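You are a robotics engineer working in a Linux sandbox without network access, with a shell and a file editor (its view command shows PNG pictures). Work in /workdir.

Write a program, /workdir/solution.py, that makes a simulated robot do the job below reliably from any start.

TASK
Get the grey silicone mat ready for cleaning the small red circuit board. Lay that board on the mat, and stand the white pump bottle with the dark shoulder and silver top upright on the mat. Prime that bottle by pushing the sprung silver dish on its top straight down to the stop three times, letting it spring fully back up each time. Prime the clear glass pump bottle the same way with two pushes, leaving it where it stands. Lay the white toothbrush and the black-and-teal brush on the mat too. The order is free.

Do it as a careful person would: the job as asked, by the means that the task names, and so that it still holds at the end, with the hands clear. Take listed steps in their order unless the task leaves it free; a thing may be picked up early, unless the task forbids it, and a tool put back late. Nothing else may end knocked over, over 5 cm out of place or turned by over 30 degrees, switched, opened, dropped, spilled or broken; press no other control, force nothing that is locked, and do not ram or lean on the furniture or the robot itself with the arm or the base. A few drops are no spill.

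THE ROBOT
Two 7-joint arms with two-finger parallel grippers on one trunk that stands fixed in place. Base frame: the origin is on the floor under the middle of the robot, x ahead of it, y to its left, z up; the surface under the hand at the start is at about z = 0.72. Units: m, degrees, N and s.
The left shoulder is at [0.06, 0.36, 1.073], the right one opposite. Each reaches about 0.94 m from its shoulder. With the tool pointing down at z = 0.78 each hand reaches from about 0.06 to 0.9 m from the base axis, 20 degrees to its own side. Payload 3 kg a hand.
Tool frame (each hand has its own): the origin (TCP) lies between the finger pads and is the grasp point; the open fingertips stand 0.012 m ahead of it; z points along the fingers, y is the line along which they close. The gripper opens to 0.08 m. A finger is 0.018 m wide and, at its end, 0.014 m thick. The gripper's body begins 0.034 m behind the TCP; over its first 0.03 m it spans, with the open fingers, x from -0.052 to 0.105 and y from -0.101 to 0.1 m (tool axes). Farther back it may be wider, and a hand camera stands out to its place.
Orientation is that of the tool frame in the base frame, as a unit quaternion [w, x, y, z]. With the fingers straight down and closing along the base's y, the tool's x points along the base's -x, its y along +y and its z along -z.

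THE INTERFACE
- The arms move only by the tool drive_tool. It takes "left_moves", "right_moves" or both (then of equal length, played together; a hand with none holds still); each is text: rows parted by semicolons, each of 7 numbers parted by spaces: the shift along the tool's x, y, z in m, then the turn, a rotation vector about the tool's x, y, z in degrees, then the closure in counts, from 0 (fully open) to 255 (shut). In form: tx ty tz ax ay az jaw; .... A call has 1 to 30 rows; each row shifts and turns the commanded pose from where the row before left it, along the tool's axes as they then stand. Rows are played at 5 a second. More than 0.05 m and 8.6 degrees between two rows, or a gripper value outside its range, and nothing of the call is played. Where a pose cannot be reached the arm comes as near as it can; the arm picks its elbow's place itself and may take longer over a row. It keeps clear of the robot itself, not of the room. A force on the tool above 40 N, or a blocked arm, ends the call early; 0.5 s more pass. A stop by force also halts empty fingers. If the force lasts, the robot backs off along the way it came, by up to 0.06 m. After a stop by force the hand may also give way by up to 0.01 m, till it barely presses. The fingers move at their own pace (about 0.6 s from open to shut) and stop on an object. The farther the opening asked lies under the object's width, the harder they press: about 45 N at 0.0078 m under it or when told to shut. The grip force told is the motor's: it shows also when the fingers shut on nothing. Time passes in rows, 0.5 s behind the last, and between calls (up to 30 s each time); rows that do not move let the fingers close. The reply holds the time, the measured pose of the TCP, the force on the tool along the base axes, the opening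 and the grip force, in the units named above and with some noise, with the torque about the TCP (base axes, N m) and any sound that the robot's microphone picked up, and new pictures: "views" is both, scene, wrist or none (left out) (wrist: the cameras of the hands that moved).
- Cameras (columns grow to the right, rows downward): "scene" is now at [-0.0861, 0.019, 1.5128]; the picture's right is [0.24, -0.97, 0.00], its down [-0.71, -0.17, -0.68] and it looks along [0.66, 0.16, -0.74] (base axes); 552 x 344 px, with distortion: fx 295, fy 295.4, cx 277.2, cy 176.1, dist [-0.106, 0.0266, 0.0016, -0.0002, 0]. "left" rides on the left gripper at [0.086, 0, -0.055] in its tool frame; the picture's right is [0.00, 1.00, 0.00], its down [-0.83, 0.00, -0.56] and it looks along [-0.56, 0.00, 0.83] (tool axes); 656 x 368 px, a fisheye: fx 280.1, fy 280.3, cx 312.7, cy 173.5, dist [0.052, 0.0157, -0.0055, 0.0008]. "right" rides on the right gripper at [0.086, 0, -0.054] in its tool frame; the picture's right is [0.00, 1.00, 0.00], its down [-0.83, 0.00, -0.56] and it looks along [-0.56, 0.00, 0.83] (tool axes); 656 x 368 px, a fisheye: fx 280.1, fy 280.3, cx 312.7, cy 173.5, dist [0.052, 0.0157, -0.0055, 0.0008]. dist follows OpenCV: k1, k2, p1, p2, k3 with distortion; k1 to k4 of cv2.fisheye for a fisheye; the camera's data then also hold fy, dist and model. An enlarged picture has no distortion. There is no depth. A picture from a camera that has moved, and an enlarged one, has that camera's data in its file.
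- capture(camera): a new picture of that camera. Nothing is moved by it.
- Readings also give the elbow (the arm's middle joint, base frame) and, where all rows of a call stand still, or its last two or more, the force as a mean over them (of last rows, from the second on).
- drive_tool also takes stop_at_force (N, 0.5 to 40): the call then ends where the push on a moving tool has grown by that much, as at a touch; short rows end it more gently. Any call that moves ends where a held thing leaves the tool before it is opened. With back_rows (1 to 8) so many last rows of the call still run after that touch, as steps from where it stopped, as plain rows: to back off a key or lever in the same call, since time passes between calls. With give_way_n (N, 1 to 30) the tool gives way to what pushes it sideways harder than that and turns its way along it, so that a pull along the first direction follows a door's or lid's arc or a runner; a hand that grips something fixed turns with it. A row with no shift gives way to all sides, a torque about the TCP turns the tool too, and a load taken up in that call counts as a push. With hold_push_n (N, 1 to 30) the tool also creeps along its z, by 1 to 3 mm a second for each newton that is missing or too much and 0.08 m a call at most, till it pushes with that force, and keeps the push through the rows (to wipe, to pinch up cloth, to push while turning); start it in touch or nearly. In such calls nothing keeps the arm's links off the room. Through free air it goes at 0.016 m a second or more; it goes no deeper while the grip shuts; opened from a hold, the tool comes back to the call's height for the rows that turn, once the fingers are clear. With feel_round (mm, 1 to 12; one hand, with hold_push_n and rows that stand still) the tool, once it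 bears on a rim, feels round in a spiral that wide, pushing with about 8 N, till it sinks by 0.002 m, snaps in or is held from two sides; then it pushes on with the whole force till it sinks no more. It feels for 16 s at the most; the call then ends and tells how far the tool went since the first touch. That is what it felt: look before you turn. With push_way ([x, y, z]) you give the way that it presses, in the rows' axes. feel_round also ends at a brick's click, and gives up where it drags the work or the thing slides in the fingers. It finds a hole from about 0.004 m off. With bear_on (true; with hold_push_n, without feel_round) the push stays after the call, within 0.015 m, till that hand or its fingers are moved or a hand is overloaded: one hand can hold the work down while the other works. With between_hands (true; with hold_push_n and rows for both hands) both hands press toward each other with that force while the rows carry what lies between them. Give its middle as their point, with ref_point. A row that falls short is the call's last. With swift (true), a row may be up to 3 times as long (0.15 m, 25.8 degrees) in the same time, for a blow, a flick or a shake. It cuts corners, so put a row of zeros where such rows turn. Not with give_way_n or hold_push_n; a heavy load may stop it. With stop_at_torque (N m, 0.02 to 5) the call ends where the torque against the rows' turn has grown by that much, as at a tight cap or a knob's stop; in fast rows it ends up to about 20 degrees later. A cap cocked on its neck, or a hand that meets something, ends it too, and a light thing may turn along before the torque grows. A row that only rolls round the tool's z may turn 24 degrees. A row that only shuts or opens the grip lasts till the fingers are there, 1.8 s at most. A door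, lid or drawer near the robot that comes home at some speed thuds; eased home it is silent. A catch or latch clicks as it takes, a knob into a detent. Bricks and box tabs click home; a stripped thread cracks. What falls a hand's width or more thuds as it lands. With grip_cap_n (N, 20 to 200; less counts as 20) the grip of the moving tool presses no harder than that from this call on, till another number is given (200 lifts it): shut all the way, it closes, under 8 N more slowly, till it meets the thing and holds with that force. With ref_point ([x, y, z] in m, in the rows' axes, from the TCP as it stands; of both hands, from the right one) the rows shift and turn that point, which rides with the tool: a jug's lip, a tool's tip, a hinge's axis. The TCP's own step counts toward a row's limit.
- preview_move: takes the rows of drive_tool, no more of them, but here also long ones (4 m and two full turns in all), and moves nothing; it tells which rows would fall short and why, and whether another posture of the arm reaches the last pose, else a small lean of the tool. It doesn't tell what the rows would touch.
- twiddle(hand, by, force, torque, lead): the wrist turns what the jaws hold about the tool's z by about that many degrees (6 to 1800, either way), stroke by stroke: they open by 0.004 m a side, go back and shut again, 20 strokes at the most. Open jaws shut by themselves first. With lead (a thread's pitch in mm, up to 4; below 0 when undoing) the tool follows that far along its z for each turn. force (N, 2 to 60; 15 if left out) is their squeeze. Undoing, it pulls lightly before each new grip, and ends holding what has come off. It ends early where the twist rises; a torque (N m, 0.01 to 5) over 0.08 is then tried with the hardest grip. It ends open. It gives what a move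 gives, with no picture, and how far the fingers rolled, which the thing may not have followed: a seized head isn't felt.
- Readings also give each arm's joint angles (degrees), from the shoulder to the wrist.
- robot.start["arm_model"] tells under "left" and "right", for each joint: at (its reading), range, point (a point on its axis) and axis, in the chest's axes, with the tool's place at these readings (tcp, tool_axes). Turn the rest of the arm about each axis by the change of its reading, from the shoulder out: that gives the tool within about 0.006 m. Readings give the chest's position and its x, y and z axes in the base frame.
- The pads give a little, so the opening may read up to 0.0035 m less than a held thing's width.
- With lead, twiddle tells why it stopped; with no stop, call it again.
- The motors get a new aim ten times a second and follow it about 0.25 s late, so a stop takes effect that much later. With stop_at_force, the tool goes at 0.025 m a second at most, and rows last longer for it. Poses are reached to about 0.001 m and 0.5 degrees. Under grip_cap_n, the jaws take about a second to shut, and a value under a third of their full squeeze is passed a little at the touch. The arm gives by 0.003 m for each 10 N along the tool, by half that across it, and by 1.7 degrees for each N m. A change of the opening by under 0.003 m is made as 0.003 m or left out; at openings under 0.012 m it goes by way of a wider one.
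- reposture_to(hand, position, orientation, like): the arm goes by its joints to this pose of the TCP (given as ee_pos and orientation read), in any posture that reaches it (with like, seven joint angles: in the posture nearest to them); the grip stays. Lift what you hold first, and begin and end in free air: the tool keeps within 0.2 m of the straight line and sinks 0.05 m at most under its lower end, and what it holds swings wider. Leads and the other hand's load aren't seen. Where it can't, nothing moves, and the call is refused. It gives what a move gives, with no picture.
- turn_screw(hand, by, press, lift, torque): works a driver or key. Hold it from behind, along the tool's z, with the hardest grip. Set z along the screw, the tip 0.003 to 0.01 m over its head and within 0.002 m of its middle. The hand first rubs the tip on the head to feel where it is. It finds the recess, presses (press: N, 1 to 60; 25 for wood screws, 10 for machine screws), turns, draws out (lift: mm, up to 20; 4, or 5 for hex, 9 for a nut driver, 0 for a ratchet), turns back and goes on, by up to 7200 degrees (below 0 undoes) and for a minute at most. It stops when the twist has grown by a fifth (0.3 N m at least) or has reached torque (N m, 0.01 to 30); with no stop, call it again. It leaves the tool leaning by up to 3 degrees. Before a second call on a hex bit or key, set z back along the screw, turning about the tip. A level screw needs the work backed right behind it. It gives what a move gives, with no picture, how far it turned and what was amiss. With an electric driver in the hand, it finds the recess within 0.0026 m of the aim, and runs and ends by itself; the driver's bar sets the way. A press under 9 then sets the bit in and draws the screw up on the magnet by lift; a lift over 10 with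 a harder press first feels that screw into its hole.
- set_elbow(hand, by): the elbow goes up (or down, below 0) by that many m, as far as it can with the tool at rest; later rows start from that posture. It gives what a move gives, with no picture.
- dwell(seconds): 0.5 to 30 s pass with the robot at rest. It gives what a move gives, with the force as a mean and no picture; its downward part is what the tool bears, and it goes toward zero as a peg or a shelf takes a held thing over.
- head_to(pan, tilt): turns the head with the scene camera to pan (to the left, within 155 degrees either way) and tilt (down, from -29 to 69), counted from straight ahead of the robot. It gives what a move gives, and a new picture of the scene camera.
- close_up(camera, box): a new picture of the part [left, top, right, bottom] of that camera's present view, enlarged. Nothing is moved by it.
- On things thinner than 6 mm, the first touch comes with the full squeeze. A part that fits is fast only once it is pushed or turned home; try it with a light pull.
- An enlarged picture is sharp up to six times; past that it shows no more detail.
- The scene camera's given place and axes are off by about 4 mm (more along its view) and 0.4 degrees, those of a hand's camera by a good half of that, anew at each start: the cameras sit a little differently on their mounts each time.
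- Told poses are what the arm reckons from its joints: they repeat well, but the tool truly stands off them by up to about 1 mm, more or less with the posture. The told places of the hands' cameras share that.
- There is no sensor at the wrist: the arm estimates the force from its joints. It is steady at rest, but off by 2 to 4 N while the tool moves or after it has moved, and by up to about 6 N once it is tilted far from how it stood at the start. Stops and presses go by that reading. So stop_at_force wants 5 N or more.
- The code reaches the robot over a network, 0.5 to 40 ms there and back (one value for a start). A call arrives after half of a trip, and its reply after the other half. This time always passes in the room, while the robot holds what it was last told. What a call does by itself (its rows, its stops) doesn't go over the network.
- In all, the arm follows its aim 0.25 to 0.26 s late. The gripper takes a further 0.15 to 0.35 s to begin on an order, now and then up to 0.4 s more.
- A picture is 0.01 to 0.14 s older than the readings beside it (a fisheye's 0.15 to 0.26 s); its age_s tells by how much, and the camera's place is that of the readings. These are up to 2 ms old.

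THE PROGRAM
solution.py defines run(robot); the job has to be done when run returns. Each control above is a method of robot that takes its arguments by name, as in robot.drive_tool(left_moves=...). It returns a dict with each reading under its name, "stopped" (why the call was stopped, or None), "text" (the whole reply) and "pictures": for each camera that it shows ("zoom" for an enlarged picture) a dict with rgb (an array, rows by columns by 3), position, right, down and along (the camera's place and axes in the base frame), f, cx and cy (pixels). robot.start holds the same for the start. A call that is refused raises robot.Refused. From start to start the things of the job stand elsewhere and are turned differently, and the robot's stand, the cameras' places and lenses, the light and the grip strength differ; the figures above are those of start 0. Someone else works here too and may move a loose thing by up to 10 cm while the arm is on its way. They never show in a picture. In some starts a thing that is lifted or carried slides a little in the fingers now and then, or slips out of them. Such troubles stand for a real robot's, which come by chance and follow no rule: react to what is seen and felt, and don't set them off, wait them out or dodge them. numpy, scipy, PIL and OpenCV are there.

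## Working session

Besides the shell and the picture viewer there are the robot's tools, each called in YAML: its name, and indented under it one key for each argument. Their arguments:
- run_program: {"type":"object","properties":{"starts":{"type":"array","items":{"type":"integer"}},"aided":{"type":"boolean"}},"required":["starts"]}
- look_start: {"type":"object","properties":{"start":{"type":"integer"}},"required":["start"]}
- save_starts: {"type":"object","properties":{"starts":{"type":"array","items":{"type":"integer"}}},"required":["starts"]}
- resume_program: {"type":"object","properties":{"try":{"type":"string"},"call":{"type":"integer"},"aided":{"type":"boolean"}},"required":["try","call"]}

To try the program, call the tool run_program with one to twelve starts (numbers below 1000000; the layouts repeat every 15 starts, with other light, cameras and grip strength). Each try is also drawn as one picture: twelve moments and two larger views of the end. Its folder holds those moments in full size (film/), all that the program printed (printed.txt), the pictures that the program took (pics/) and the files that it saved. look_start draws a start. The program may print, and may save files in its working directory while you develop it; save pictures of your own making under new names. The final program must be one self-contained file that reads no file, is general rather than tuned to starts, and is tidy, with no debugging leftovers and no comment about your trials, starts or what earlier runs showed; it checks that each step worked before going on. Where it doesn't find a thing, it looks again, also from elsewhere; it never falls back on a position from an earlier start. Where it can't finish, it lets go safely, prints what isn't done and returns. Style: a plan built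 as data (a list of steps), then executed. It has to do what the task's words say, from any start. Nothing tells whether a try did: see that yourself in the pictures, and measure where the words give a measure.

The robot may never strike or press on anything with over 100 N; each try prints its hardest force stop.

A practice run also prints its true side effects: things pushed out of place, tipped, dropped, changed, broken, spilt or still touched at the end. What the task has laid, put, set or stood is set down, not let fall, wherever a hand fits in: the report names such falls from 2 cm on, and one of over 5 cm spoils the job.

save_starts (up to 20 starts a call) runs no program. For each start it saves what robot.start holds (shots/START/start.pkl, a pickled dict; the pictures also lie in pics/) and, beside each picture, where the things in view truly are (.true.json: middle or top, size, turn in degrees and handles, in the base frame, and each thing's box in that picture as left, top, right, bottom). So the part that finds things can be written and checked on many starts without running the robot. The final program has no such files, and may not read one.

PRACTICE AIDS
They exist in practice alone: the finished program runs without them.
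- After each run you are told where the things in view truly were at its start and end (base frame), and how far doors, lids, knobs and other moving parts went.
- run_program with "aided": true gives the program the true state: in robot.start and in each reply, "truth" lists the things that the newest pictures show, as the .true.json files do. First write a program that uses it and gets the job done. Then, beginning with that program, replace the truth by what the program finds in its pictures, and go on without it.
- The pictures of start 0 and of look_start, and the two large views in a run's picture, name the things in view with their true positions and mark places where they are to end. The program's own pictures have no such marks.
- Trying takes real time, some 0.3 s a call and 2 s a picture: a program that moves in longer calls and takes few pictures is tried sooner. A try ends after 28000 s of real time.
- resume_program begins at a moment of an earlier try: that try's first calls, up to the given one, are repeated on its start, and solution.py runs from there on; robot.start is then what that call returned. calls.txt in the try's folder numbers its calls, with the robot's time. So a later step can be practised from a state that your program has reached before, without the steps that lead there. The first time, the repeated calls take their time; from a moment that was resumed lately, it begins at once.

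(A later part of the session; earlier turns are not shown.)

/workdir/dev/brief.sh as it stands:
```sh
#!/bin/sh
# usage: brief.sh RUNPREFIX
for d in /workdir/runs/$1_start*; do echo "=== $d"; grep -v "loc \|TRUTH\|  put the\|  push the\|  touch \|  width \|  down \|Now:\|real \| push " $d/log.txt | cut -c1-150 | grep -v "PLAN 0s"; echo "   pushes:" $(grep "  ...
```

run_program:
  starts: [30,31,32,33,34,35,36,37,38,39,42,43]
  aided: true

```text
start 30: the program ran to its end; ended at 349 s after 143 calls; force stops 0; side effects: none; picture: runs/010_start30/film.png
truly, at the start (base frame, m): charger board middle [0.622, 0.072, 0.728], turned 85.0 degrees; silicone work mat middle [0.701, -0.376, 0.722], turned -90.0 degrees; alcohol pump bottle middle [0.749, 0.141, 0.766], turned -47.0 degrees; pump bottle dish middle [0.749, 0.141, 0.835], slid to -0.0 (shut 0.0, open 0.006); glass dispenser dish middle [0.835, -0.135, 0.841], slid to -0.0 (shut 0.0, open 0.006); cleaning toothbrush middle [0.552, 0.415, 0.727], turned 76.0 degrees; detail brush middle [0.738, 0.293, 0.727], turned 128.0 degrees; video cable middle [0.662, -0.482, 1.161]; focus knob middle [0.688, -0.461, 0.993], turned to -0.3 degrees (shut -180.0, open 180.0); microscope head arm middle [0.723, -0.436, 0.951], turned to -0.0 degrees (shut -35.0, open 35.0); microscope boom link middle [0.826, -0.387, 0.95], turned to -0.0 degrees (shut -18.0, open 4.0); video microscope middle [0.571, -0.484, 1.011], slid to -0.0 (shut -0.02, open 0.02); head lock knob middle [0.75, -0.467, 0.994], turned to 0.0 degrees (shut 0.0, open 180.0); ring light lead middle [0.641, -0.444, 0.902]; microscope boom middle [0.911, -0.222, 0.92], turned to 0.0 degrees (shut -4.0, open 18.0); camera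 power lead middle [0.61, -0.527, 1.089]
truly, at the end (base frame, m): charger board middle [0.639, -0.193, 0.731], turned 59.0 degrees; silicone work mat middle [0.701, -0.376, 0.722], turned -90.0 degrees; alcohol pump bottle middle [0.589, -0.122, 0.77], turned -47.0 degrees; pump bottle dish middle [0.589, -0.122, 0.838], slid to -0.0 (shut 0.0, open 0.006); glass dispenser dish middle [0.835, -0.134, 0.841], slid to -0.0 (shut 0.0, open 0.006); cleaning toothbrush middle [0.668, -0.084, 0.73], turned -16.0 degrees; detail brush middle [0.529, -0.181, 0.73], turned 90.0 degrees; video cable middle [0.662, -0.482, 1.161]; camera power lead middle [0.61, -0.527, 1.089]; video microscope middle [0.571, -0.484, 1.011], slid to -0.0 (shut -0.02, open 0.02)
truly, parts that move: pump bottle dish slides from 0 (shut) to 6 (open) mm: -0 at the start, -0 to 6 on the way, -0 at the end; glass dispenser dish slides from 0 (shut) to 6 (open) mm: -0 at the start, -0 to 6 on the way, -0 at the end; focus knob turns from -180 (shut) to 180 (open) degrees: -0.3 at the start, -0.3 to -0.3 on the way, -0.3 at the end; microscope head arm turns from -35 (shut) to 35 (open) degrees: -0 at the start, -0 to -0 on the way, -0 at the end; microscope boom link turns from -18 (shut) to 4 (open) degrees: -0 at the start, -0 to -0 on the way, -0 at the end; video microscope slides from -20 (shut) to 20 (open) mm: -0 at the start, -0 to -0 on the way, -0 at the end; head lock knob turns from 0 (shut) to 180 (open) degrees: 0 at the start, 0 to 0 on the way, 0 at the end; microscope boom turns from -4 (shut) to 18 (open) degrees: 0 at the start, 0 to 0 on the way, 0 at the end

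start 31: the program ran to its end; ended at 338 s after 143 calls; force stops 0; side effects: none; picture: runs/010_start31/film.png
truly, at the start (base frame, m): charger board middle [0.559, 0.011, 0.728], turned -8.0 degrees; silicone work mat middle [0.651, -0.426, 0.722], turned -90.0 degrees; alcohol pump bottle middle [0.748, 0.104, 0.766], turned -127.0 degrees; pump bottle dish middle [0.748, 0.104, 0.835], slid to -0.0 (shut 0.0, open 0.006); glass dispenser dish middle [0.785, -0.185, 0.841], slid to -0.0 (shut 0.0, open 0.006); cleaning toothbrush middle [0.638, 0.123, 0.727], turned 85.0 degrees; detail brush middle [0.629, 0.284, 0.727], turned 147.0 degrees; focus knob middle [0.638, -0.511, 0.993], turned to -0.3 degrees (shut -180.0, open 180.0); video microscope middle [0.521, -0.534, 1.011], slid to -0.0 (shut -0.02, open 0.02); microscope head arm middle [0.673, -0.486, 0.951], turned to -0.0 degrees (shut -35.0, open 35.0); video cable middle [0.612, -0.532, 1.161]; ring light lead middle [0.591, -0.494, 0.902]; zoom ring middle [0.513, -0.529, 0.943], turned to 0.0 degrees (shut 0.0, open 120.0); head lock knob middle [0.7, -0.517, 0.994], turned to 0.0 degrees (shut 0.0, open 180.0); camera power lead middle [0.56, -0.577, 1.089]; microscope boom link middle [0.776, -0.437, 0.95], turned to -0.0 degrees (shut -18.0, open 4.0)
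truly, at the end (base frame, m): charger board middle [0.607, -0.233, 0.731], turned -1.0 degrees; silicone work mat middle [0.651, -0.426, 0.722], turned -90.0 degrees; alcohol pump bottle middle [0.646, -0.134, 0.77], turned -127.0 degrees; pump bottle dish middle [0.646, -0.134, 0.838], slid to -0.0 (shut 0.0, open 0.006); glass dispenser dish middle [0.785, -0.184, 0.841], slid to -0.0 (shut 0.0, open 0.006); cleaning toothbrush middle [0.484, -0.302, 0.73], turned 90.0 degrees; detail brush middle [0.544, -0.143, 0.73], turned 150.0 degrees; video cable middle [0.612, -0.532, 1.161]; camera power lead middle [0.56, -0.577, 1.089]; video microscope middle [0.521, -0.534, 1.011], slid to -0.0 (shut -0.02, open 0.02)
truly, parts that move: pump bottle dish slides from 0 (shut) to 6 (open) mm: -0 at the start, -0 to 6 on the way, -0 at the end; glass dispenser dish slides from 0 (shut) to 6 (open) mm: -0 at the start, -0 to 6 on the way, -0 at the end; focus knob turns from -180 (shut) to 180 (open) degrees: -0.3 at the start, -0.3 to -0.3 on the way, -0.3 at the end; video microscope slides from -20 (shut) to 20 (open) mm: -0 at the start, -0 to -0 on the way, -0 at the end; microscope head arm turns from -35 (shut) to 35 (open) degrees: -0 at the start, -0 to -0 on the way, -0 at the end; zoom ring turns from 0 (shut) to 120 (open) degrees: 0 at the start, 0 to 0 on the way, 0 at the end; head lock knob turns from 0 (shut) to 180 (open) degrees: 0 at the start, 0 to 0 on the way, 0 at the end; microscope boom link turns from -18 (shut) to 4 (open) degrees: -0 at the start, -0 to -0 on the way, -0 at the end

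start 32: the program ran to its end; ended at 343 s after 143 calls; force stops 0; side effects: none; picture: runs/010_start32/film.png
truly, at the start (base frame, m): charger board middle [0.471, -0.075, 0.728], turned 166.0 degrees; silicone work mat middle [0.601, -0.476, 0.722], turned -90.0 degrees; alcohol pump bottle middle [0.709, 0.028, 0.766], turned 16.0 degrees; pump bottle dish middle [0.709, 0.028, 0.835], slid to -0.0 (shut 0.0, open 0.006); glass dispenser dish middle [0.735, -0.235, 0.841], slid to -0.0 (shut 0.0, open 0.006); cleaning toothbrush middle [0.434, 0.219, 0.727], turned 107.0 degrees; detail brush middle [0.556, 0.067, 0.727], turned -143.0 degrees; video cable middle [0.562, -0.582, 1.161]; focus knob middle [0.588, -0.561, 0.993], turned to -0.3 degrees (shut -180.0, open 180.0); video microscope middle [0.471, -0.584, 1.011], slid to -0.0 (shut -0.02, open 0.02); camera power lead middle [0.51, -0.627, 1.089]; microscope head arm middle [0.623, -0.536, 0.951], turned to -0.0 degrees (shut -35.0, open 35.0); head lock knob middle [0.65, -0.567, 0.994], turned to 0.0 degrees (shut 0.0, open 180.0); zoom ring middle [0.463, -0.579, 0.943], turned to 0.0 degrees (shut 0.0, open 120.0); ring light lead middle [0.541, -0.544, 0.902]; microscope boom link middle [0.726, -0.487, 0.95], turned to -0.0 degrees (shut -18.0, open 4.0)
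truly, at the end (base frame, m): charger board middle [0.56, -0.175, 0.731], turned 180.0 degrees; silicone work mat middle [0.601, -0.476, 0.722], turned -90.0 degrees; alcohol pump bottle middle [0.493, -0.245, 0.77], turned 16.0 degrees; pump bottle dish middle [0.493, -0.245, 0.838], slid to -0.0 (shut 0.0, open 0.006); glass dispenser dish middle [0.735, -0.234, 0.841], slid to -0.0 (shut 0.0, open 0.006); cleaning toothbrush middle [0.432, -0.262, 0.73], turned 90.0 degrees; detail brush middle [0.562, -0.275, 0.73], turned -150.0 degrees; video cable middle [0.562, -0.582, 1.161]; camera power lead middle [0.51, -0.627, 1.089]; video microscope middle [0.471, -0.584, 1.011], slid to -0.0 (shut -0.02, open 0.02); focus knob middle [0.588, -0.561, 0.993], turned to -0.3 degrees (shut -180.0, open 180.0)
truly, parts that move: pump bottle dish slides from 0 (shut) to 6 (open) mm: -0 at the start, -0 to 6 on the way, -0 at the end; glass dispenser dish slides from 0 (shut) to 6 (open) mm: -0 at the start, -0 to 6 on the way, -0 at the end; focus knob turns from -180 (shut) to 180 (open) degrees: -0.3 at the start, -0.3 to -0.3 on the way, -0.3 at the end; video microscope slides from -20 (shut) to 20 (open) mm: -0 at the start, -0 to -0 on the way, -0 at the end; microscope head arm turns from -35 (shut) to 35 (open) degrees: -0 at the start, -0 to -0 on the way, -0 at the end; head lock knob turns from 0 (shut) to 180 (open) degrees: 0 at the start, 0 to 0 on the way, 0 at the end; zoom ring turns from 0 (shut) to 120 (open) degrees: 0 at the start, 0 to 0 on the way, 0 at the end; microscope boom link turns from -18 (shut) to 4 (open) degrees: -0 at the start, -0 to -0 on the way, -0 at the end

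start 33: the program ran to its end; ended at 376 s after 159 calls; force stops 0; side effects: none; picture: runs/010_start33/film.png
truly, at the start (base frame, m): charger board middle [0.375, 0.025, 0.728], turned -34.0 degrees; silicone work mat middle [0.551, -0.526, 0.722], turned -90.0 degrees; alcohol pump bottle middle [0.624, 0.049, 0.766], turned 179.0 degrees; pump bottle dish middle [0.624, 0.049, 0.835], slid to -0.0 (shut 0.0, open 0.006); glass dispenser dish middle [0.685, -0.285, 0.841], slid to -0.0 (shut 0.0, open 0.006); cleaning toothbrush middle [0.457, 0.292, 0.727], turned 73.0 degrees; detail brush middle [0.587, 0.154, 0.727], turned -22.0 degrees; air hose middle [0.852, 0.149, 0.986]; pump bottle pump cap middle [0.624, 0.049, 0.811], turned 179.0 degrees; lint-free wipe middle [0.656, 0.351, 0.791], its own corners [[0.6, 0.416, 0.791], [0.604, 0.282, 0.791], [0.712, 0.285, 0.791], [0.708, 0.42, 0.791]], 100% lying open; sealed wipe pack middle [0.654, 0.353, 0.774], turned -90.0 degrees; glass dispenser pump cap middle [0.685, -0.285, 0.817], turned -110.0 degrees; voltage knob middle [0.846, 0.253, 0.8], turned to 0.0 degrees (shut 0.0, open 270.0); microscope boom middle [0.761, -0.372, 0.92], turned to 0.0 degrees (shut -4.0, open 18.0); volt reading key middle [0.852, 0.289, 0.806], slid to -0.0 (shut 0.0, open 0.002); sealed wipe pack middle [0.654, 0.354, 0.741], turned -90.0 degrees
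truly, at the end (base frame, m): charger board middle [0.438, -0.24, 0.731], turned -46.0 degrees; silicone work mat middle [0.551, -0.526, 0.722], turned -90.0 degrees; alcohol pump bottle middle [0.532, -0.269, 0.77], turned 179.0 degrees; pump bottle dish middle [0.532, -0.269, 0.838], slid to -0.0 (shut 0.0, open 0.006); glass dispenser dish middle [0.685, -0.285, 0.841], slid to -0.0 (shut 0.0, open 0.006); cleaning toothbrush middle [0.528, -0.33, 0.731], turned 0.0 degrees; detail brush middle [0.378, -0.319, 0.73], turned -90.0 degrees; video cable middle [0.511, -0.632, 1.161]; camera power lead middle [0.459, -0.677, 1.089]; video microscope middle [0.421, -0.634, 1.011], slid to -0.0 (shut -0.02, open 0.02); focus knob middle [0.538, -0.611, 0.993], turned to -0.3 degrees (shut -180.0, open 180.0)
truly, parts that move: pump bottle dish slides from 0 (shut) to 6 (open) mm: -0 at the start, -0 to 6 on the way, -0 at the end; glass dispenser dish slides from 0 (shut) to 6 (open) mm: -0 at the start, -0 to 6 on the way, -0 at the end; voltage knob turns from 0 (shut) to 270 (open) degrees: 0 at the start, 0 to 0 on the way, 0 at the end; microscope boom turns from -4 (shut) to 18 (open) degrees: 0 at the start, 0 to 0 on the way, 0 at the end; volt reading key slides from 0 (shut) to 2 (open) mm: -0 at the start, -0 to -0 on the way, -0 at the end; video microscope slides from -20 (shut) to 20 (open) mm: -0 at the start, -0 to -0 on the way, -0 at the end; focus knob turns from -180 (shut) to 180 (open) degrees: -0.3 at the start, -0.3 to -0.3 on the way, -0.3 at the end; microscope elbow turns from -40 (shut) to 6 (open) degrees: 0 at the start, 0 to 0 on the way, 0 at the end

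start 34: the program ran to its end; ended at 342 s after 142 calls; force stops 0; side effects: none; picture: runs/010_start34/film.png
truly, at the start (base frame, m): charger board middle [0.579, 0.048, 0.728], turned -173.0 degrees; silicone work mat middle [0.701, -0.476, 0.722], turned -90.0 degrees; alcohol pump bottle middle [0.79, 0.086, 0.766], turned -80.0 degrees; pump bottle dish middle [0.79, 0.086, 0.835], slid to -0.0 (shut 0.0, open 0.006); glass dispenser dish middle [0.835, -0.235, 0.841], slid to -0.0 (shut 0.0, open 0.006); cleaning toothbrush middle [0.562, 0.208, 0.727], turned -100.0 degrees; detail brush middle [0.666, 0.275, 0.727], turned 20.0 degrees; video microscope middle [0.571, -0.584, 1.011], slid to -0.0 (shut -0.02, open 0.02); video cable middle [0.662, -0.582, 1.161]; zoom ring middle [0.563, -0.579, 0.943], turned to 0.0 degrees (shut 0.0, open 120.0); focus knob middle [0.688, -0.561, 0.993], turned to -0.3 degrees (shut -180.0, open 180.0); camera power lead middle [0.61, -0.627, 1.089]; ring light lead middle [0.641, -0.544, 0.902]; microscope head arm middle [0.723, -0.536, 0.951], turned to -0.0 degrees (shut -35.0, open 35.0); head lock knob middle [0.75, -0.567, 0.994], turned to 0.0 degrees (shut 0.0, open 180.0); pump bottle pump cap middle [0.79, 0.086, 0.811], turned -80.0 degrees
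truly, at the end (base frame, m): charger board middle [0.63, -0.287, 0.731], turned -165.0 degrees; silicone work mat middle [0.701, -0.476, 0.722], turned -90.0 degrees; alcohol pump bottle middle [0.56, -0.226, 0.77], turned -81.0 degrees; pump bottle dish middle [0.56, -0.226, 0.838], slid to -0.0 (shut 0.0, open 0.006); glass dispenser dish middle [0.835, -0.234, 0.841], slid to -0.0 (shut 0.0, open 0.006); cleaning toothbrush middle [0.532, -0.363, 0.73], turned -91.0 degrees; detail brush middle [0.59, -0.167, 0.73], turned 0.0 degrees; video cable middle [0.662, -0.582, 1.161]; camera power lead middle [0.61, -0.627, 1.089]; video microscope middle [0.571, -0.584, 1.011], slid to -0.0 (shut -0.02, open 0.02)
truly, parts that move: pump bottle dish slides from 0 (shut) to 6 (open) mm: -0 at the start, -0 to 6 on the way, -0 at the end; glass dispenser dish slides from 0 (shut) to 6 (open) mm: -0 at the start, -0 to 6 on the way, -0 at the end; video microscope slides from -20 (shut) to 20 (open) mm: -0 at the start, -0 to -0 on the way, -0 at the end; zoom ring turns from 0 (shut) to 120 (open) degrees: 0 at the start, 0 to 0 on the way, 0 at the end; focus knob turns from -180 (shut) to 180 (open) degrees: -0.3 at the start, -0.3 to -0.3 on the way, -0.3 at the end; microscope head arm turns from -35 (shut) to 35 (open) degrees: -0 at the start, -0 to -0 on the way, -0 at the end; head lock knob turns from 0 (shut) to 180 (open) degrees: 0 at the start, 0 to 0 on the way, 0 at the end; microscope boom turns from -4 (shut) to 18 (open) degrees: 0 at the start, 0 to 0 on the way, 0 at the end

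start 35: the program ran to its end; ended at 492 s after 220 calls; force stops 1, the hardest at 40 N; side effects: none; picture: runs/010_start35/film.png
truly, at the start (base frame, m): charger board middle [0.514, -0.08, 0.728], turned 95.0 degrees; silicone work mat middle [0.601, -0.476, 0.722], turned -90.0 degrees; alcohol pump bottle middle [0.696, 0.111, 0.766], turned -81.0 degrees; pump bottle dish middle [0.696, 0.111, 0.835], slid to -0.0 (shut 0.0, open 0.006); glass dispenser dish middle [0.735, -0.235, 0.841], slid to -0.0 (shut 0.0, open 0.006); cleaning toothbrush middle [0.413, 0.254, 0.727], turned -105.0 degrees; detail brush middle [0.554, 0.263, 0.727], turned 151.0 degrees; microscope boom middle [0.811, -0.322, 0.92], turned to 0.0 degrees (shut -4.0, open 18.0); microscope boom link middle [0.725, -0.487, 0.95], turned to -0.0 degrees (shut -18.0, open 4.0); microscope head arm middle [0.623, -0.536, 0.951], turned to -0.0 degrees (shut -35.0, open 35.0); focus knob middle [0.588, -0.561, 0.993], turned to -0.3 degrees (shut -180.0, open 180.0); video cable middle [0.561, -0.582, 1.161]; head lock knob middle [0.65, -0.567, 0.994], turned to 0.0 degrees (shut 0.0, open 180.0); glass dispenser pump cap middle [0.735, -0.235, 0.817], turned -110.0 degrees; pump bottle pump cap middle [0.696, 0.111, 0.811], turned -81.0 degrees; ring light lead middle [0.54, -0.544, 0.902]
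truly, at the end (base frame, m): charger board middle [0.491, -0.196, 0.731], turned 29.0 degrees; silicone work mat middle [0.601, -0.476, 0.722], turned -90.0 degrees; alcohol pump bottle middle [0.608, -0.249, 0.77], turned -82.0 degrees; pump bottle dish middle [0.608, -0.249, 0.838], slid to -0.0 (shut 0.0, open 0.006); glass dispenser dish middle [0.735, -0.235, 0.841], slid to -0.0 (shut 0.0, open 0.006); cleaning toothbrush middle [0.549, -0.251, 0.73], turned -120.0 degrees; detail brush middle [0.433, -0.285, 0.73], turned 90.0 degrees; video cable middle [0.561, -0.582, 1.161]; camera power lead middle [0.509, -0.627, 1.089]; video microscope middle [0.471, -0.584, 1.011], slid to -0.0 (shut -0.02, open 0.02); focus knob middle [0.588, -0.561, 0.993], turned to -0.3 degrees (shut -180.0, open 180.0); zoom ring middle [0.463, -0.579, 0.943], turned to 0.0 degrees (shut 0.0, open 120.0)
truly, parts that move: pump bottle dish slides from 0 (shut) to 6 (open) mm: -0 at the start, -0 to 6 on the way, -0 at the end; glass dispenser dish slides from 0 (shut) to 6 (open) mm: -0 at the start, -0 to 6 on the way, -0 at the end; microscope boom turns from -4 (shut) to 18 (open) degrees: 0 at the start, 0 to 0 on the way, 0 at the end; microscope boom link turns from -18 (shut) to 4 (open) degrees: -0 at the start, -0 to -0 on the way, -0 at the end; microscope head arm turns from -35 (shut) to 35 (open) degrees: -0 at the start, -0 to -0 on the way, -0 at the end; focus knob turns from -180 (shut) to 180 (open) degrees: -0.3 at the start, -0.3 to -0.3 on the way, -0.3 at the end; head lock knob turns from 0 (shut) to 180 (open) degrees: 0 at the start, 0 to 0 on the way, 0 at the end; video microscope slides from -20 (shut) to 20 (open) mm: -0 at the start, -0 to -0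 on the way, -0 at the end

start 36: the program ran to its end; ended at 339 s after 141 calls; force stops 0; side effects: none; picture: runs/010_start36/film.png
truly, at the start (base frame, m): charger board middle [0.581, 0.22, 0.728], turned 95.0 degrees; silicone work mat middle [0.751, -0.326, 0.722], turned -90.0 degrees; alcohol pump bottle middle [0.821, 0.272, 0.766], turned 0.0 degrees; pump bottle dish middle [0.821, 0.272, 0.835], slid to -0.0 (shut 0.0, open 0.006); glass dispenser dish middle [0.885, -0.085, 0.841], slid to -0.0 (shut 0.0, open 0.006); cleaning toothbrush middle [0.781, 0.397, 0.727], turned -10.0 degrees; detail brush middle [0.732, 0.192, 0.727], turned 99.0 degrees; video microscope middle [0.621, -0.434, 1.011], slid to -0.0 (shut -0.02, open 0.02); zoom ring middle [0.613, -0.429, 0.943], turned to 0.0 degrees (shut 0.0, open 120.0); ring light lead middle [0.691, -0.394, 0.902]; focus knob middle [0.738, -0.411, 0.993], turned to -0.3 degrees (shut -180.0, open 180.0); camera power lead middle [0.659, -0.477, 1.089]; microscope head arm middle [0.773, -0.386, 0.951], turned to -0.0 degrees (shut -35.0, open 35.0); ring light knob middle [0.583, -0.459, 0.867], turned to 180.0 degrees (shut 0.0, open 270.0); head lock knob middle [0.8, -0.417, 0.994], turned to 0.0 degrees (shut 0.0, open 180.0); microscope boom link middle [0.875, -0.337, 0.95], turned to -0.0 degrees (shut -18.0, open 4.0)
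truly, at the end (base frame, m): charger board middle [0.697, -0.042, 0.731], turned 120.0 degrees; silicone work mat middle [0.751, -0.326, 0.722], turned -90.0 degrees; alcohol pump bottle middle [0.713, -0.132, 0.77], turned -30.0 degrees; pump bottle dish middle [0.713, -0.132, 0.838], slid to -0.0 (shut 0.0, open 0.006); glass dispenser dish middle [0.885, -0.085, 0.841], slid to -0.0 (shut 0.0, open 0.006); cleaning toothbrush middle [0.586, -0.178, 0.73], turned -91.0 degrees; detail brush middle [0.625, -0.08, 0.73], turned 120.0 degrees; video cable middle [0.711, -0.432, 1.161]; camera power lead middle [0.659, -0.477, 1.089]; video microscope middle [0.621, -0.434, 1.011], slid to -0.0 (shut -0.02, open 0.02)
truly, parts that move: pump bottle dish slides from 0 (shut) to 6 (open) mm: -0 at the start, -0 to 6 on the way, -0 at the end; glass dispenser dish slides from 0 (shut) to 6 (open) mm: -0 at the start, -0 to 6 on the way, -0 at the end; video microscope slides from -20 (shut) to 20 (open) mm: -0 at the start, -0 to -0 on the way, -0 at the end; zoom ring turns from 0 (shut) to 120 (open) degrees: 0 at the start, 0 to 0 on the way, 0 at the end; focus knob turns from -180 (shut) to 180 (open) degrees: -0.3 at the start, -0.3 to -0.3 on the way, -0.3 at the end; microscope head arm turns from -35 (shut) to 35 (open) degrees: -0 at the start, -0 to -0 on the way, -0 at the end; ring light knob turns from 0 (shut) to 270 (open) degrees: 180 at the start, 180 to 180 on the way, 180 at the end; head lock knob turns from 0 (shut) to 180 (open) degrees: 0 at the start, 0 to 0 on the way, 0 at the end

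start 37: the program ran to its end; ended at 340 s after 142 calls; force stops 0; side effects: none; picture: runs/010_start37/film.png
truly, at the start (base frame, m): charger board middle [0.495, -0.003, 0.728], turned 48.0 degrees; silicone work mat middle [0.651, -0.426, 0.722], turned -90.0 degrees; alcohol pump bottle middle [0.739, 0.148, 0.766], turned 147.0 degrees; pump bottle dish middle [0.739, 0.148, 0.835], slid to -0.0 (shut 0.0, open 0.006); glass dispenser dish middle [0.785, -0.185, 0.841], slid to -0.0 (shut 0.0, open 0.006); cleaning toothbrush middle [0.664, 0.321, 0.727], turned -176.0 degrees; detail brush middle [0.478, 0.262, 0.727], turned -59.0 degrees; focus knob middle [0.638, -0.511, 0.993], turned to -0.3 degrees (shut -180.0, open 180.0); video cable middle [0.611, -0.532, 1.161]; microscope head arm middle [0.673, -0.486, 0.951], turned to -0.0 degrees (shut -35.0, open 35.0); video microscope middle [0.521, -0.534, 1.011], slid to -0.0 (shut -0.02, open 0.02); head lock knob middle [0.7, -0.517, 0.994], turned to 0.0 degrees (shut 0.0, open 180.0); ring light lead middle [0.59, -0.494, 0.902]; camera power lead middle [0.559, -0.577, 1.089]; microscope boom link middle [0.775, -0.437, 0.95], turned to -0.0 degrees (shut -18.0, open 4.0); zoom ring middle [0.513, -0.529, 0.943], turned to 0.0 degrees (shut 0.0, open 120.0)
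truly, at the end (base frame, m): charger board middle [0.624, -0.219, 0.731], turned 29.0 degrees; silicone work mat middle [0.651, -0.426, 0.722], turned -90.0 degrees; alcohol pump bottle middle [0.531, -0.216, 0.77], turned 146.0 degrees; pump bottle dish middle [0.531, -0.216, 0.838], slid to -0.0 (shut 0.0, open 0.006); glass dispenser dish middle [0.785, -0.185, 0.841], slid to -0.0 (shut 0.0, open 0.006); cleaning toothbrush middle [0.563, -0.129, 0.73], turned 180.0 degrees; detail brush middle [0.483, -0.244, 0.73], turned -91.0 degrees; video cable middle [0.611, -0.532, 1.161]; camera power lead middle [0.559, -0.577, 1.089]; video microscope middle [0.521, -0.534, 1.011], slid to -0.0 (shut -0.02, open 0.02); zoom ring middle [0.513, -0.529, 0.943], turned to 0.0 degrees (shut 0.0, open 120.0)
truly, parts that move: pump bottle dish slides from 0 (shut) to 6 (open) mm: -0 at the start, -0 to 6 on the way, -0 at the end; glass dispenser dish slides from 0 (shut) to 6 (open) mm: -0 at the start, -0 to 6 on the way, -0 at the end; focus knob turns from -180 (shut) to 180 (open) degrees: -0.3 at the start, -0.3 to -0.3 on the way, -0.3 at the end; microscope head arm turns from -35 (shut) to 35 (open) degrees: -0 at the start, -0 to -0 on the way, -0 at the end; video microscope slides from -20 (shut) to 20 (open) mm: -0 at the start, -0 to -0 on the way, -0 at the end; head lock knob turns from 0 (shut) to 180 (open) degrees: 0 at the start, 0 to 0 on the way, 0 at the end; microscope boom link turns from -18 (shut) to 4 (open) degrees: -0 at the start, -0 to -0 on the way, -0 at the end; zoom ring turns from 0 (shut) to 120 (open) degrees: 0 at the start, 0 to 0 on the way, 0 at the end

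start 38: the program ran to its end; ended at 396 s after 162 calls; force stops 0; side effects: none; picture: runs/010_start38/film.png
truly, at the start (base frame, m): charger board middle [0.638, 0.106, 0.728], turned 80.0 degrees; silicone work mat middle [0.651, -0.426, 0.722], turned -90.0 degrees; alcohol pump bottle middle [0.74, 0.099, 0.766], turned -92.0 degrees; pump bottle dish middle [0.74, 0.099, 0.835], slid to -0.0 (shut 0.0, open 0.006); glass dispenser dish middle [0.785, -0.185, 0.841], slid to -0.0 (shut 0.0, open 0.006); cleaning toothbrush middle [0.617, 0.043, 0.727], turned -179.0 degrees; detail brush middle [0.579, 0.403, 0.727], turned 165.0 degrees; video microscope middle [0.521, -0.534, 1.011], slid to -0.0 (shut -0.02, open 0.02); zoom ring middle [0.513, -0.529, 0.943], turned to 0.0 degrees (shut 0.0, open 120.0); ring light lead middle [0.59, -0.494, 0.902]; pump bottle pump cap middle [0.74, 0.099, 0.811], turned -92.0 degrees; focus knob middle [0.638, -0.511, 0.993], turned to -0.3 degrees (shut -180.0, open 180.0); microscope head arm middle [0.673, -0.486, 0.951], turned to -0.0 degrees (shut -35.0, open 35.0); video cable middle [0.611, -0.532, 1.161]; camera power lead middle [0.559, -0.577, 1.089]; solder wire middle [0.65, -0.237, 0.725]
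truly, at the end (base frame, m): charger board middle [0.592, -0.129, 0.731], turned 89.0 degrees; silicone work mat middle [0.651, -0.426, 0.722], turned -90.0 degrees; alcohol pump bottle middle [0.503, -0.232, 0.77], turned -137.0 degrees; pump bottle dish middle [0.503, -0.232, 0.838], slid to -0.0 (shut 0.0, open 0.006); glass dispenser dish middle [0.785, -0.185, 0.841], slid to -0.0 (shut 0.0, open 0.006); cleaning toothbrush middle [0.692, -0.194, 0.73], turned -61.0 degrees; detail brush middle [0.542, -0.195, 0.73], turned 164.0 degrees; video cable middle [0.611, -0.532, 1.161]; camera power lead middle [0.559, -0.577, 1.089]; video microscope middle [0.521, -0.534, 1.011], slid to -0.0 (shut -0.02, open 0.02); zoom ring middle [0.513, -0.529, 0.943], turned to 0.0 degrees (shut 0.0, open 120.0)
truly, parts that move: pump bottle dish slides from 0 (shut) to 6 (open) mm: -0 at the start, -0 to 6 on the way, -0 at the end; glass dispenser dish slides from 0 (shut) to 6 (open) mm: -0 at the start, -0 to 6 on the way, -0 at the end; video microscope slides from -20 (shut) to 20 (open) mm: -0 at the start, -0 to -0 on the way, -0 at the end; zoom ring turns from 0 (shut) to 120 (open) degrees: 0 at the start, 0 to 0 on the way, 0 at the end; focus knob turns from -180 (shut) to 180 (open) degrees: -0.3 at the start, -0.3 to -0.3 on the way, -0.3 at the end; microscope head arm turns from -35 (shut) to 35 (open) degrees: -0 at the start, -0 to -0 on the way, -0 at the end; microscope boom turns from -4 (shut) to 18 (open) degrees: 0 at the start, 0 to 0 on the way, 0 at the end; microscope elbow turns from -40 (shut) to 6 (open) degrees: 0 at the start, 0 to 0 on the way, 0 at the end

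start 39: the program ran to its end; ended at 480 s after 193 calls; force stops 0; side effects: none; picture: runs/010_start39/film.png
truly, at the start (base frame, m): charger board middle [0.381, 0.03, 0.728], turned 87.0 degrees; silicone work mat middle [0.451, -0.626, 0.722], turned -90.0 degrees; alcohol pump bottle middle [0.564, -0.124, 0.766], turned -164.0 degrees; pump bottle dish middle [0.564, -0.124, 0.835], slid to -0.0 (shut 0.0, open 0.006); glass dispenser dish middle [0.585, -0.385, 0.841], slid to -0.0 (shut 0.0, open 0.006); cleaning toothbrush middle [0.477, 0.039, 0.727], turned -64.0 degrees; detail brush middle [0.275, -0.042, 0.727], turned -80.0 degrees; air hose middle [0.752, 0.049, 0.986]; microscope boom middle [0.661, -0.472, 0.92], turned to 0.0 degrees (shut -4.0, open 18.0); glass dispenser pump cap middle [0.585, -0.385, 0.817], turned -110.0 degrees; microscope boom link middle [0.576, -0.637, 0.95], turned to -0.0 degrees (shut -18.0, open 4.0); microscope head arm middle [0.473, -0.686, 0.951], turned to -0.0 degrees (shut -35.0, open 35.0); focus knob middle [0.438, -0.711, 0.993], turned to -0.3 degrees (shut -180.0, open 180.0); ring light lead middle [0.391, -0.694, 0.902]; head lock knob middle [0.5, -0.717, 0.994], turned to 0.0 degrees (shut 0.0, open 180.0); pump bottle pump cap middle [0.564, -0.124, 0.811], turned -164.0 degrees
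truly, at the end (base frame, m): charger board middle [0.445, -0.397, 0.731], turned 0.0 degrees; silicone work mat middle [0.451, -0.626, 0.722], turned -90.0 degrees; alcohol pump bottle middle [0.345, -0.364, 0.77], turned -164.0 degrees; pump bottle dish middle [0.345, -0.364, 0.838], slid to -0.0 (shut 0.0, open 0.006); glass dispenser dish middle [0.585, -0.384, 0.841], slid to -0.0 (shut 0.0, open 0.006); cleaning toothbrush middle [0.286, -0.392, 0.73], turned -91.0 degrees; detail brush middle [0.387, -0.306, 0.73], turned 0.0 degrees; video cable middle [0.412, -0.732, 1.161]; camera power lead middle [0.36, -0.777, 1.089]
truly, parts that move: pump bottle dish slides from 0 (shut) to 6 (open) mm: -0 at the start, -0 to 6 on the way, -0 at the end; glass dispenser dish slides from 0 (shut) to 6 (open) mm: -0 at the start, -0 to 6 on the way, -0 at the end; microscope boom turns from -4 (shut) to 18 (open) degrees: 0 at the start, 0 to 0 on the way, 0 at the end; microscope boom link turns from -18 (shut) to 4 (open) degrees: -0 at the start, -0 to -0 on the way, -0 at the end; microscope head arm turns from -35 (shut) to 35 (open) degrees: -0 at the start, -0 to -0 on the way, -0 at the end; focus knob turns from -180 (shut) to 180 (open) degrees: -0.3 at the start, -0.3 to -0.3 on the way, -0.3 at the end; head lock knob turns from 0 (shut) to 180 (open) degrees: 0 at the start, 0 to 0 on the way, 0 at the end; air up key slides from 0 (shut) to 2 (open) mm: -0 at the start, -0 to -0 on the way, -0 at the end

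start 42: the program ran to its end; ended at 391 s after 161 calls; force stops 0; side effects: none; picture: runs/010_start42/film.png
truly, at the start (base frame, m): charger board middle [0.279, -0.107, 0.728], turned -101.0 degrees; silicone work mat middle [0.451, -0.526, 0.722], turned -90.0 degrees; alcohol pump bottle middle [0.502, -0.03, 0.766], turned -57.0 degrees; pump bottle dish middle [0.502, -0.03, 0.835], slid to -0.0 (shut 0.0, open 0.006); glass dispenser dish middle [0.585, -0.285, 0.841], slid to -0.0 (shut 0.0, open 0.006); cleaning toothbrush middle [0.361, 0.123, 0.727], turned 78.0 degrees; detail brush middle [0.292, 0.062, 0.727], turned -110.0 degrees; video cable middle [0.412, -0.632, 1.161]; focus knob middle [0.438, -0.611, 0.993], turned to -0.3 degrees (shut -180.0, open 180.0); video microscope middle [0.321, -0.634, 1.011], slid to -0.0 (shut -0.02, open 0.02); microscope head arm middle [0.473, -0.586, 0.951], turned to -0.0 degrees (shut -35.0, open 35.0); air hose middle [0.752, 0.149, 0.986]; head lock knob middle [0.5, -0.617, 0.994], turned to 0.0 degrees (shut 0.0, open 180.0); camera power lead middle [0.36, -0.677, 1.089]; ring light lead middle [0.391, -0.594, 0.902]; microscope boom link middle [0.576, -0.537, 0.95], turned to -0.0 degrees (shut -18.0, open 4.0)
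truly, at the end (base frame, m): charger board middle [0.382, -0.305, 0.731], turned -91.0 degrees; silicone work mat middle [0.451, -0.526, 0.722], turned -90.0 degrees; alcohol pump bottle middle [0.46, -0.277, 0.77], turned -57.0 degrees; pump bottle dish middle [0.46, -0.277, 0.838], slid to -0.0 (shut 0.0, open 0.006); glass dispenser dish middle [0.585, -0.284, 0.841], slid to -0.0 (shut 0.0, open 0.006); cleaning toothbrush middle [0.399, -0.217, 0.73], turned 0.0 degrees; detail brush middle [0.28, -0.306, 0.73], turned -90.0 degrees; video cable middle [0.412, -0.632, 1.161]; camera power lead middle [0.36, -0.677, 1.089]; video microscope middle [0.321, -0.634, 1.011], slid to -0.0 (shut -0.02, open 0.02); focus knob middle [0.438, -0.611, 0.993], turned to -0.3 degrees (shut -180.0, open 180.0); head lock knob middle [0.5, -0.617, 0.994], turned to 0.0 degrees (shut 0.0, open 180.0); microscope head arm middle [0.473, -0.586, 0.951], turned to -0.0 degrees (shut -35.0, open 35.0)
truly, parts that move: pump bottle dish slides from 0 (shut) to 6 (open) mm: -0 at the start, -0 to 6 on the way, -0 at the end; glass dispenser dish slides from 0 (shut) to 6 (open) mm: -0 at the start, -0 to 6 on the way, -0 at the end; focus knob turns from -180 (shut) to 180 (open) degrees: -0.3 at the start, -0.3 to -0.3 on the way, -0.3 at the end; video microscope slides from -20 (shut) to 20 (open) mm: -0 at the start, -0 to -0 on the way, -0 at the end; microscope head arm turns from -35 (shut) to 35 (open) degrees: -0 at the start, -0 to -0 on the way, -0 at the end; head lock knob turns from 0 (shut) to 180 (open) degrees: 0 at the start, 0 to 0 on the way, 0 at the end; microscope boom link turns from -18 (shut) to 4 (open) degrees: -0 at the start, -0 to -0 on the way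, -0 at the end; air up key slides from 0 (shut) to 2 (open) mm: -0 at the start, -0 to -0 on the way, -0 at the end

start 43: the program ran to its end; ended at 339 s after 141 calls; force stops 0; side effects: none; picture: runs/010_start43/film.png
truly, at the start (base frame, m): charger board middle [0.676, 0.079, 0.728], turned 136.0 degrees; silicone work mat middle [0.651, -0.426, 0.722], turned -90.0 degrees; alcohol pump bottle middle [0.768, 0.167, 0.766], turned -11.0 degrees; pump bottle dish middle [0.768, 0.167, 0.835], slid to -0.0 (shut 0.0, open 0.006); glass dispenser dish middle [0.785, -0.185, 0.841], slid to -0.0 (shut 0.0, open 0.006); cleaning toothbrush middle [0.53, 0.231, 0.727], turned -76.0 degrees; detail brush middle [0.595, 0.385, 0.727], turned -173.0 degrees; pump bottle pump cap middle [0.768, 0.167, 0.811], turned -11.0 degrees; video microscope middle [0.521, -0.534, 1.011], slid to -0.0 (shut -0.02, open 0.02); video cable middle [0.611, -0.532, 1.161]; air hose middle [0.952, 0.249, 0.986]; focus knob middle [0.638, -0.511, 0.993], turned to -0.3 degrees (shut -180.0, open 180.0); zoom ring middle [0.513, -0.529, 0.943], turned to 0.0 degrees (shut 0.0, open 120.0); camera power lead middle [0.559, -0.577, 1.089]; ring light lead middle [0.59, -0.494, 0.902]; microscope head arm middle [0.673, -0.486, 0.951], turned to -0.0 degrees (shut -35.0, open 35.0)
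truly, at the end (base frame, m): charger board middle [0.55, -0.215, 0.731], turned 164.0 degrees; silicone work mat middle [0.651, -0.426, 0.722], turned -90.0 degrees; alcohol pump bottle middle [0.66, -0.135, 0.77], turned -26.0 degrees; pump bottle dish middle [0.66, -0.135, 0.838], slid to -0.0 (shut 0.0, open 0.006); glass dispenser dish middle [0.785, -0.185, 0.841], slid to -0.0 (shut 0.0, open 0.006); cleaning toothbrush middle [0.483, -0.263, 0.73], turned -90.0 degrees; detail brush middle [0.54, -0.124, 0.73], turned 165.0 degrees; video cable middle [0.611, -0.532, 1.161]; camera power lead middle [0.559, -0.577, 1.089]; video microscope middle [0.521, -0.534, 1.011], slid to -0.0 (shut -0.02, open 0.02); zoom ring middle [0.513, -0.529, 0.943], turned to 0.0 degrees (shut 0.0, open 120.0)
truly, parts that move: pump bottle dish slides from 0 (shut) to 6 (open) mm: -0 at the start, -0 to 6 on the way, -0 at the end; glass dispenser dish slides from 0 (shut) to 6 (open) mm: -0 at the start, -0 to 6 on the way, -0 at the end; video microscope slides from -20 (shut) to 20 (open) mm: -0 at the start, -0 to -0 on the way, -0 at the end; focus knob turns from -180 (shut) to 180 (open) degrees: -0.3 at the start, -0.3 to -0.3 on the way, -0.3 at the end; zoom ring turns from 0 (shut) to 120 (open) degrees: 0 at the start, 0 to 0 on the way, 0 at the end; microscope head arm turns from -35 (shut) to 35 (open) degrees: -0 at the start, -0 to -0 on the way, -0 at the end; microscope boom turns from -4 (shut) to 18 (open) degrees: 0 at the start, 0 to 0 on the way, 0 at the end; microscope elbow turns from -40 (shut) to 6 (open) degrees: 0 at the start, 0 to 0 on the way, 0 at the end
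```

```bash
cd /workdir; sed -i 's/echo "   touch:" .* " down:"/echo "   down:"/' dev/brief.sh; dev/brief.sh 010 | grep -v "^\[7\]"; awk -F'[][]' '$2>=20' runs/010_start35/log.txt | grep -v "loc \|dish\|  put the\|  push the" | cut -c1-170 | head -90
```

```text
=== /workdir/runs/010_start30
[143] The mat is ready.
   pushes: 8.3/5.9/T 10.9/5.7/T 15.7/5.3/T 20.6/5.4/T 16.1/5.2/T
   down: 0.1 0.2 0.7 -0.6
=== /workdir/runs/010_start31
[143] The mat is ready.
   pushes: 13.8/6.3/T 10.9/6.3/T 15.1/5.6/T 13.0/5.1/T 16.8/5.6/T
   down: -0.1 0.0 0.2 0.4
=== /workdir/runs/010_start32
[143] The mat is ready.
   pushes: 13.0/5.8/T 10.4/6.3/T 7.2/5.1/F 21.1/5.7/T 2.6/4.6/F
   down: 0.7 -0.1 0.1 1.4
=== /workdir/runs/010_start33
[159] The mat is ready.
   pushes: 11.5/6.2/T 10.1/6.0/T 14.9/5.4/T 19.0/5.5/T 14.6/5.5/T
   down: 1.9 0.1 0.5 4.5
=== /workdir/runs/010_start34
[142] The mat is ready.
   pushes: 10.5/5.9/T 8.2/6.0/T 19.7/5.4/T 16.7/5.3/T 17.7/5.3/T
   down: 0.0 0.4 0.2 0.5
=== /workdir/runs/010_start35
[100]       STOPPED stopped in row 8 (right hand): the held thing left the tool; the commanded pose is now the measured one [0.5166, -0.0796, 0.7764] 
[102] Planning anew: the red circuit board has slipped out of the fingers.
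[107]   PLAN 1s mat [ 0.601 -0.474 -0.633]
[117]       STOPPED stopped in row 3 (right hand): the held thing left the tool; the commanded pose is now the measured one [0.5027, -0.0632, 0.7497] 
[119] Planning anew: the red circuit board has slipped out of the fingers.
[124]   PLAN 1s mat [ 0.605 -0.471 -0.3  ]
[135]       STOPPED stopped in row 9 (right hand): the held thing left the tool; the commanded pose is now the measured one [0.5008, -0.1318, 0.7529] 
[137] Planning anew: the red circuit board has slipped out of the fingers.
[142]   PLAN 1s mat [ 0.604 -0.47  -0.383]
[147] Planning anew: the red circuit board has been moved.
[152]   PLAN 1s mat [ 0.605 -0.473 -0.133]
[161]       STOPPED stopped in row 1 (left hand): the force on the tool passed its limit at 40 N (the readings are from after the stop); the commanded
[162] Planning anew: the fingers didn't close on the red circuit board.
[168]   PLAN 1s mat [ 0.605 -0.473 -0.3  ]
[220] The mat is ready.
   pushes: 9.3/6.1/T 11.2/6.5/T 18.0/5.6/T 16.4/5.7/T 15.4/5.9/T
   down: 0.9 0.4 0.9 -1.0
=== /workdir/runs/010_start36
[141] The mat is ready.
   pushes: 9.5/5.7/T 8.9/5.5/T 14.6/5.1/T 16.7/5.0/T 14.4/4.9/T
   down: -0.1 0.5 1.1 0.4
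=== /workdir/runs/010_start37
[142] The mat is ready.
   pushes: 11.8/6.2/T 11.4/6.4/T 18.6/5.6/T 18.4/5.7/T 15.5/5.3/T
   down: 0.3 0.1 0.5 0.0
=== /workdir/runs/010_start38
[80] Planning anew: the fingers didn't close on the red circuit board.
[86]   PLAN 7s mat [ 0.648 -0.422 -0.667]
[162] The mat is ready.
   pushes: 8.1/6.0/T 14.0/5.8/T 16.9/5.4/T 14.9/5.7/T 21.7/5.4/T
   down: -0.7 0.7 0.4 0.2
=== /workdir/runs/010_start39
[35] Planning anew: the fingers didn't close on the black-and-teal brush.
[41]   PLAN 34s mat [ 0.454 -0.627 -0.417]
[75]       STOPPED stopped in row 13 (left hand): the held thing left the tool; the commanded pose is now the measured one [0.4143, 0.0135, 0.7498] 0.
[77] Planning anew: the white toothbrush has slipped out of the fingers.
[82]   PLAN 15s mat [ 0.453 -0.626 -0.25 ]
[93]       STOPPED stopped in row 23 (left hand): the held thing left the tool; the commanded pose is now the measured one [0.3574, -0.0918, 0.7492] 0
[95] Planning anew: the white toothbrush has slipped out of the fingers.
[100]   PLAN 12s mat [ 0.455 -0.626 -0.417]
[193] The mat is ready.
   pushes: 16.1/6.0/T 15.3/5.9/T 9.4/5.5/T 11.3/5.3/T 10.0/5.5/T
   down: 0.1 0.2 2.4 -0.8
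=== /workdir/runs/010_start42
[51]       PREVIEW left hand would fall short: row 19 (row 19: the arm would meet the other arm; short by 0.107 m and 0.0 degrees; another posture of 
[51] Planning anew: the way of the black-and-teal brush is out of reach.
[56]   PLAN 16s mat [ 0.451 -0.527 -0.5  ]
[60]       PREVIEW left hand would fall short: row 19 (row 19: the arm would meet the other arm; short by 0.109 m and 0.0 degrees; no clear posture re
[60] Planning anew: the way of the white toothbrush is out of reach.
[65]   PLAN 19s mat [ 0.448 -0.527 -0.5  ]
[161] The mat is ready.
   pushes: 14.3/5.9/T 14.7/5.9/T 12.5/5.7/T 11.6/6.0/T 12.4/5.9/T
   down: 0.0 1.3 0.4 0.8
=== /workdir/runs/010_start43
[141] The mat is ready.
   pushes: 13.4/5.7/T 12.3/5.4/T 17.6/4.7/T 14.7/4.7/T 10.6/5.0/T
   down: 0.5 0.2 0.9 0.2
[23]     push 11.2 6.5 0.007 True
[24] Now: put the white toothbrush at (0.55, -0.25) with the right hand.
[33]     touch None
[34]     width 0.0105 0.01
[35]       TRUTH cleaning toothbrush [0.413, 0.254, 0.727] -104.0 -> [0.413, 0.253, 0.742] -104.0 0
[36]       TRUTH cleaning toothbrush [0.413, 0.253, 0.742] -104.0 -> [0.414, -0.076, 0.744] -116.0 1
[37]       TRUTH cleaning toothbrush [0.414, -0.076, 0.744] -116.0 -> [0.549, -0.251, 0.745] -120.0 1
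[38]       TRUTH cleaning toothbrush [0.549, -0.251, 0.745] -120.0 -> [0.55, -0.252, 0.732] -120.0 1
[39]     down 0.0009000000000000119
[46] Now: put the black-and-teal brush at (0.43, -0.29) with the left hand.
[55]     touch None
[56]     width 0.0105 0.012
[57]       TRUTH detail brush [0.554, 0.263, 0.727] 151.0 -> [0.554, 0.262, 0.742] 151.0 1
[58]       TRUTH detail brush [0.554, 0.262, 0.742] 151.0 -> [0.433, -0.02, 0.745] 90.0 0
[59]       TRUTH detail brush [0.433, -0.02, 0.745] 90.0 -> [0.434, -0.283, 0.746] 90.0 0
[60]       TRUTH detail brush [0.434, -0.283, 0.746] 90.0 -> [0.432, -0.284, 0.733] 90.0 0
[61]     down 0.00040000000000006697
[68] Now: put the white pump bottle at (0.61, -0.25) with the right hand.
[77]     touch None
[78]     width 0.0458 0.046
[79]       TRUTH alcohol pump bottle [0.696, 0.111, 0.766] -81.0 -> [0.695, 0.113, 0.78] -81.0 0
[80]       TRUTH alcohol pump bottle [0.695, 0.113, 0.78] -81.0 -> [0.481, -0.034, 0.799] -81.0 0
[81]       TRUTH alcohol pump bottle [0.481, -0.034, 0.799] -81.0 -> [0.607, -0.249, 0.796] -82.0 0
[82]       TRUTH alcohol pump bottle [0.607, -0.249, 0.796] -82.0 -> [0.609, -0.249, 0.772] -82.0 0
[83]     down 0.0009000000000000119
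[90] Now: put the red circuit board at (0.49, -0.21) with the right hand.
[98]     touch None
[99]     width 0.0693 0.07
[100]       TRUTH charger board [0.514, -0.079, 0.728] 95.0 -> [0.501, -0.063, 0.728] 91.0 0
[100]       STOPPED stopped in row 8 (right hand): the held thing left the tool; the commanded pose is now the measured one [0.5166, -0.0796, 0.7764] 0.0592
[102] Planning anew: the red circuit board has slipped out of the fingers.
[107]   PLAN 1s mat [ 0.601 -0.474 -0.633]
[107] Now: put the red circuit board at (0.49, -0.20) with the right hand.
[115]     touch None
[116]     width 0.0693 0.07
[117]       STOPPED stopped in row 3 (right hand): the held thing left the tool; the commanded pose is now the measured one [0.5027, -0.0632, 0.7497] 0.0595
[119] Planning anew: the red circuit board has slipped out of the fingers.
[124]   PLAN 1s mat [ 0.605 -0.471 -0.3  ]
[124] Now: put the red circuit board at (0.50, -0.20) with the right hand.
[132]     touch None
[133]     width 0.0693 0.07
[134]       TRUTH charger board [0.503, -0.062, 0.728] 96.0 -> [0.502, -0.062, 0.746] 96.0 0
[135]       TRUTH charger board [0.502, -0.062, 0.746] 96.0 -> [0.499, -0.113, 0.729] 98.0 3
[135]       STOPPED stopped in row 9 (right hand): the held thing left the tool; the commanded pose is now the measured one [0.5008, -0.1318, 0.7529] 0.0175
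[137] Planning anew: the red circuit board has slipped out of the fingers.
[142]   PLAN 1s mat [ 0.604 -0.47  -0.383]
[142] Now: put the red circuit board at (0.50, -0.18) with the left hand.
[147] Planning anew: the red circuit board has been moved.
[152]   PLAN 1s mat [ 0.605 -0.473 -0.133]
[152] Now: put the red circuit board at (0.50, -0.19) with the left hand.
[160]     touch None
[161]       STOPPED stopped in row 1 (left hand): the force on the tool passed its limit at 40 N (the readings are from after the stop); the commanded pose is now the mea
[161]     width 0.0556 0.05
[162] Planning anew: the fingers didn't close on the red circuit board.
[168]   PLAN 1s mat [ 0.605 -0.473 -0.3  ]
[168] Now: put the red circuit board at (0.50, -0.19) with the right hand.
[177]     touch None
[178]     width 0.049 0.05
[179]       TRUTH charger board [0.5, -0.114, 0.73] 97.0 -> [0.499, -0.115, 0.77] 97.0 3
[180]       TRUTH charger board [0.499, -0.115, 0.77] 97.0 -> [0.493, -0.195, 0.747] 29.0 3
[181]       TRUTH charger board [0.493, -0.195, 0.747] 29.0 -> [0.491, -0.196, 0.734] 29.0 3
[182]     down -0.0010000000000000009
[196]     push 18.0 5.6 0.007 True
[204]     push 16.4 5.7 0.007 True
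[212]     push 15.4 5.9 0.007 True
[219]   PLAN 0s mat [ 0.604 -0.47  -0.467]
[220] The mat is ready.
[220] real 431s
```

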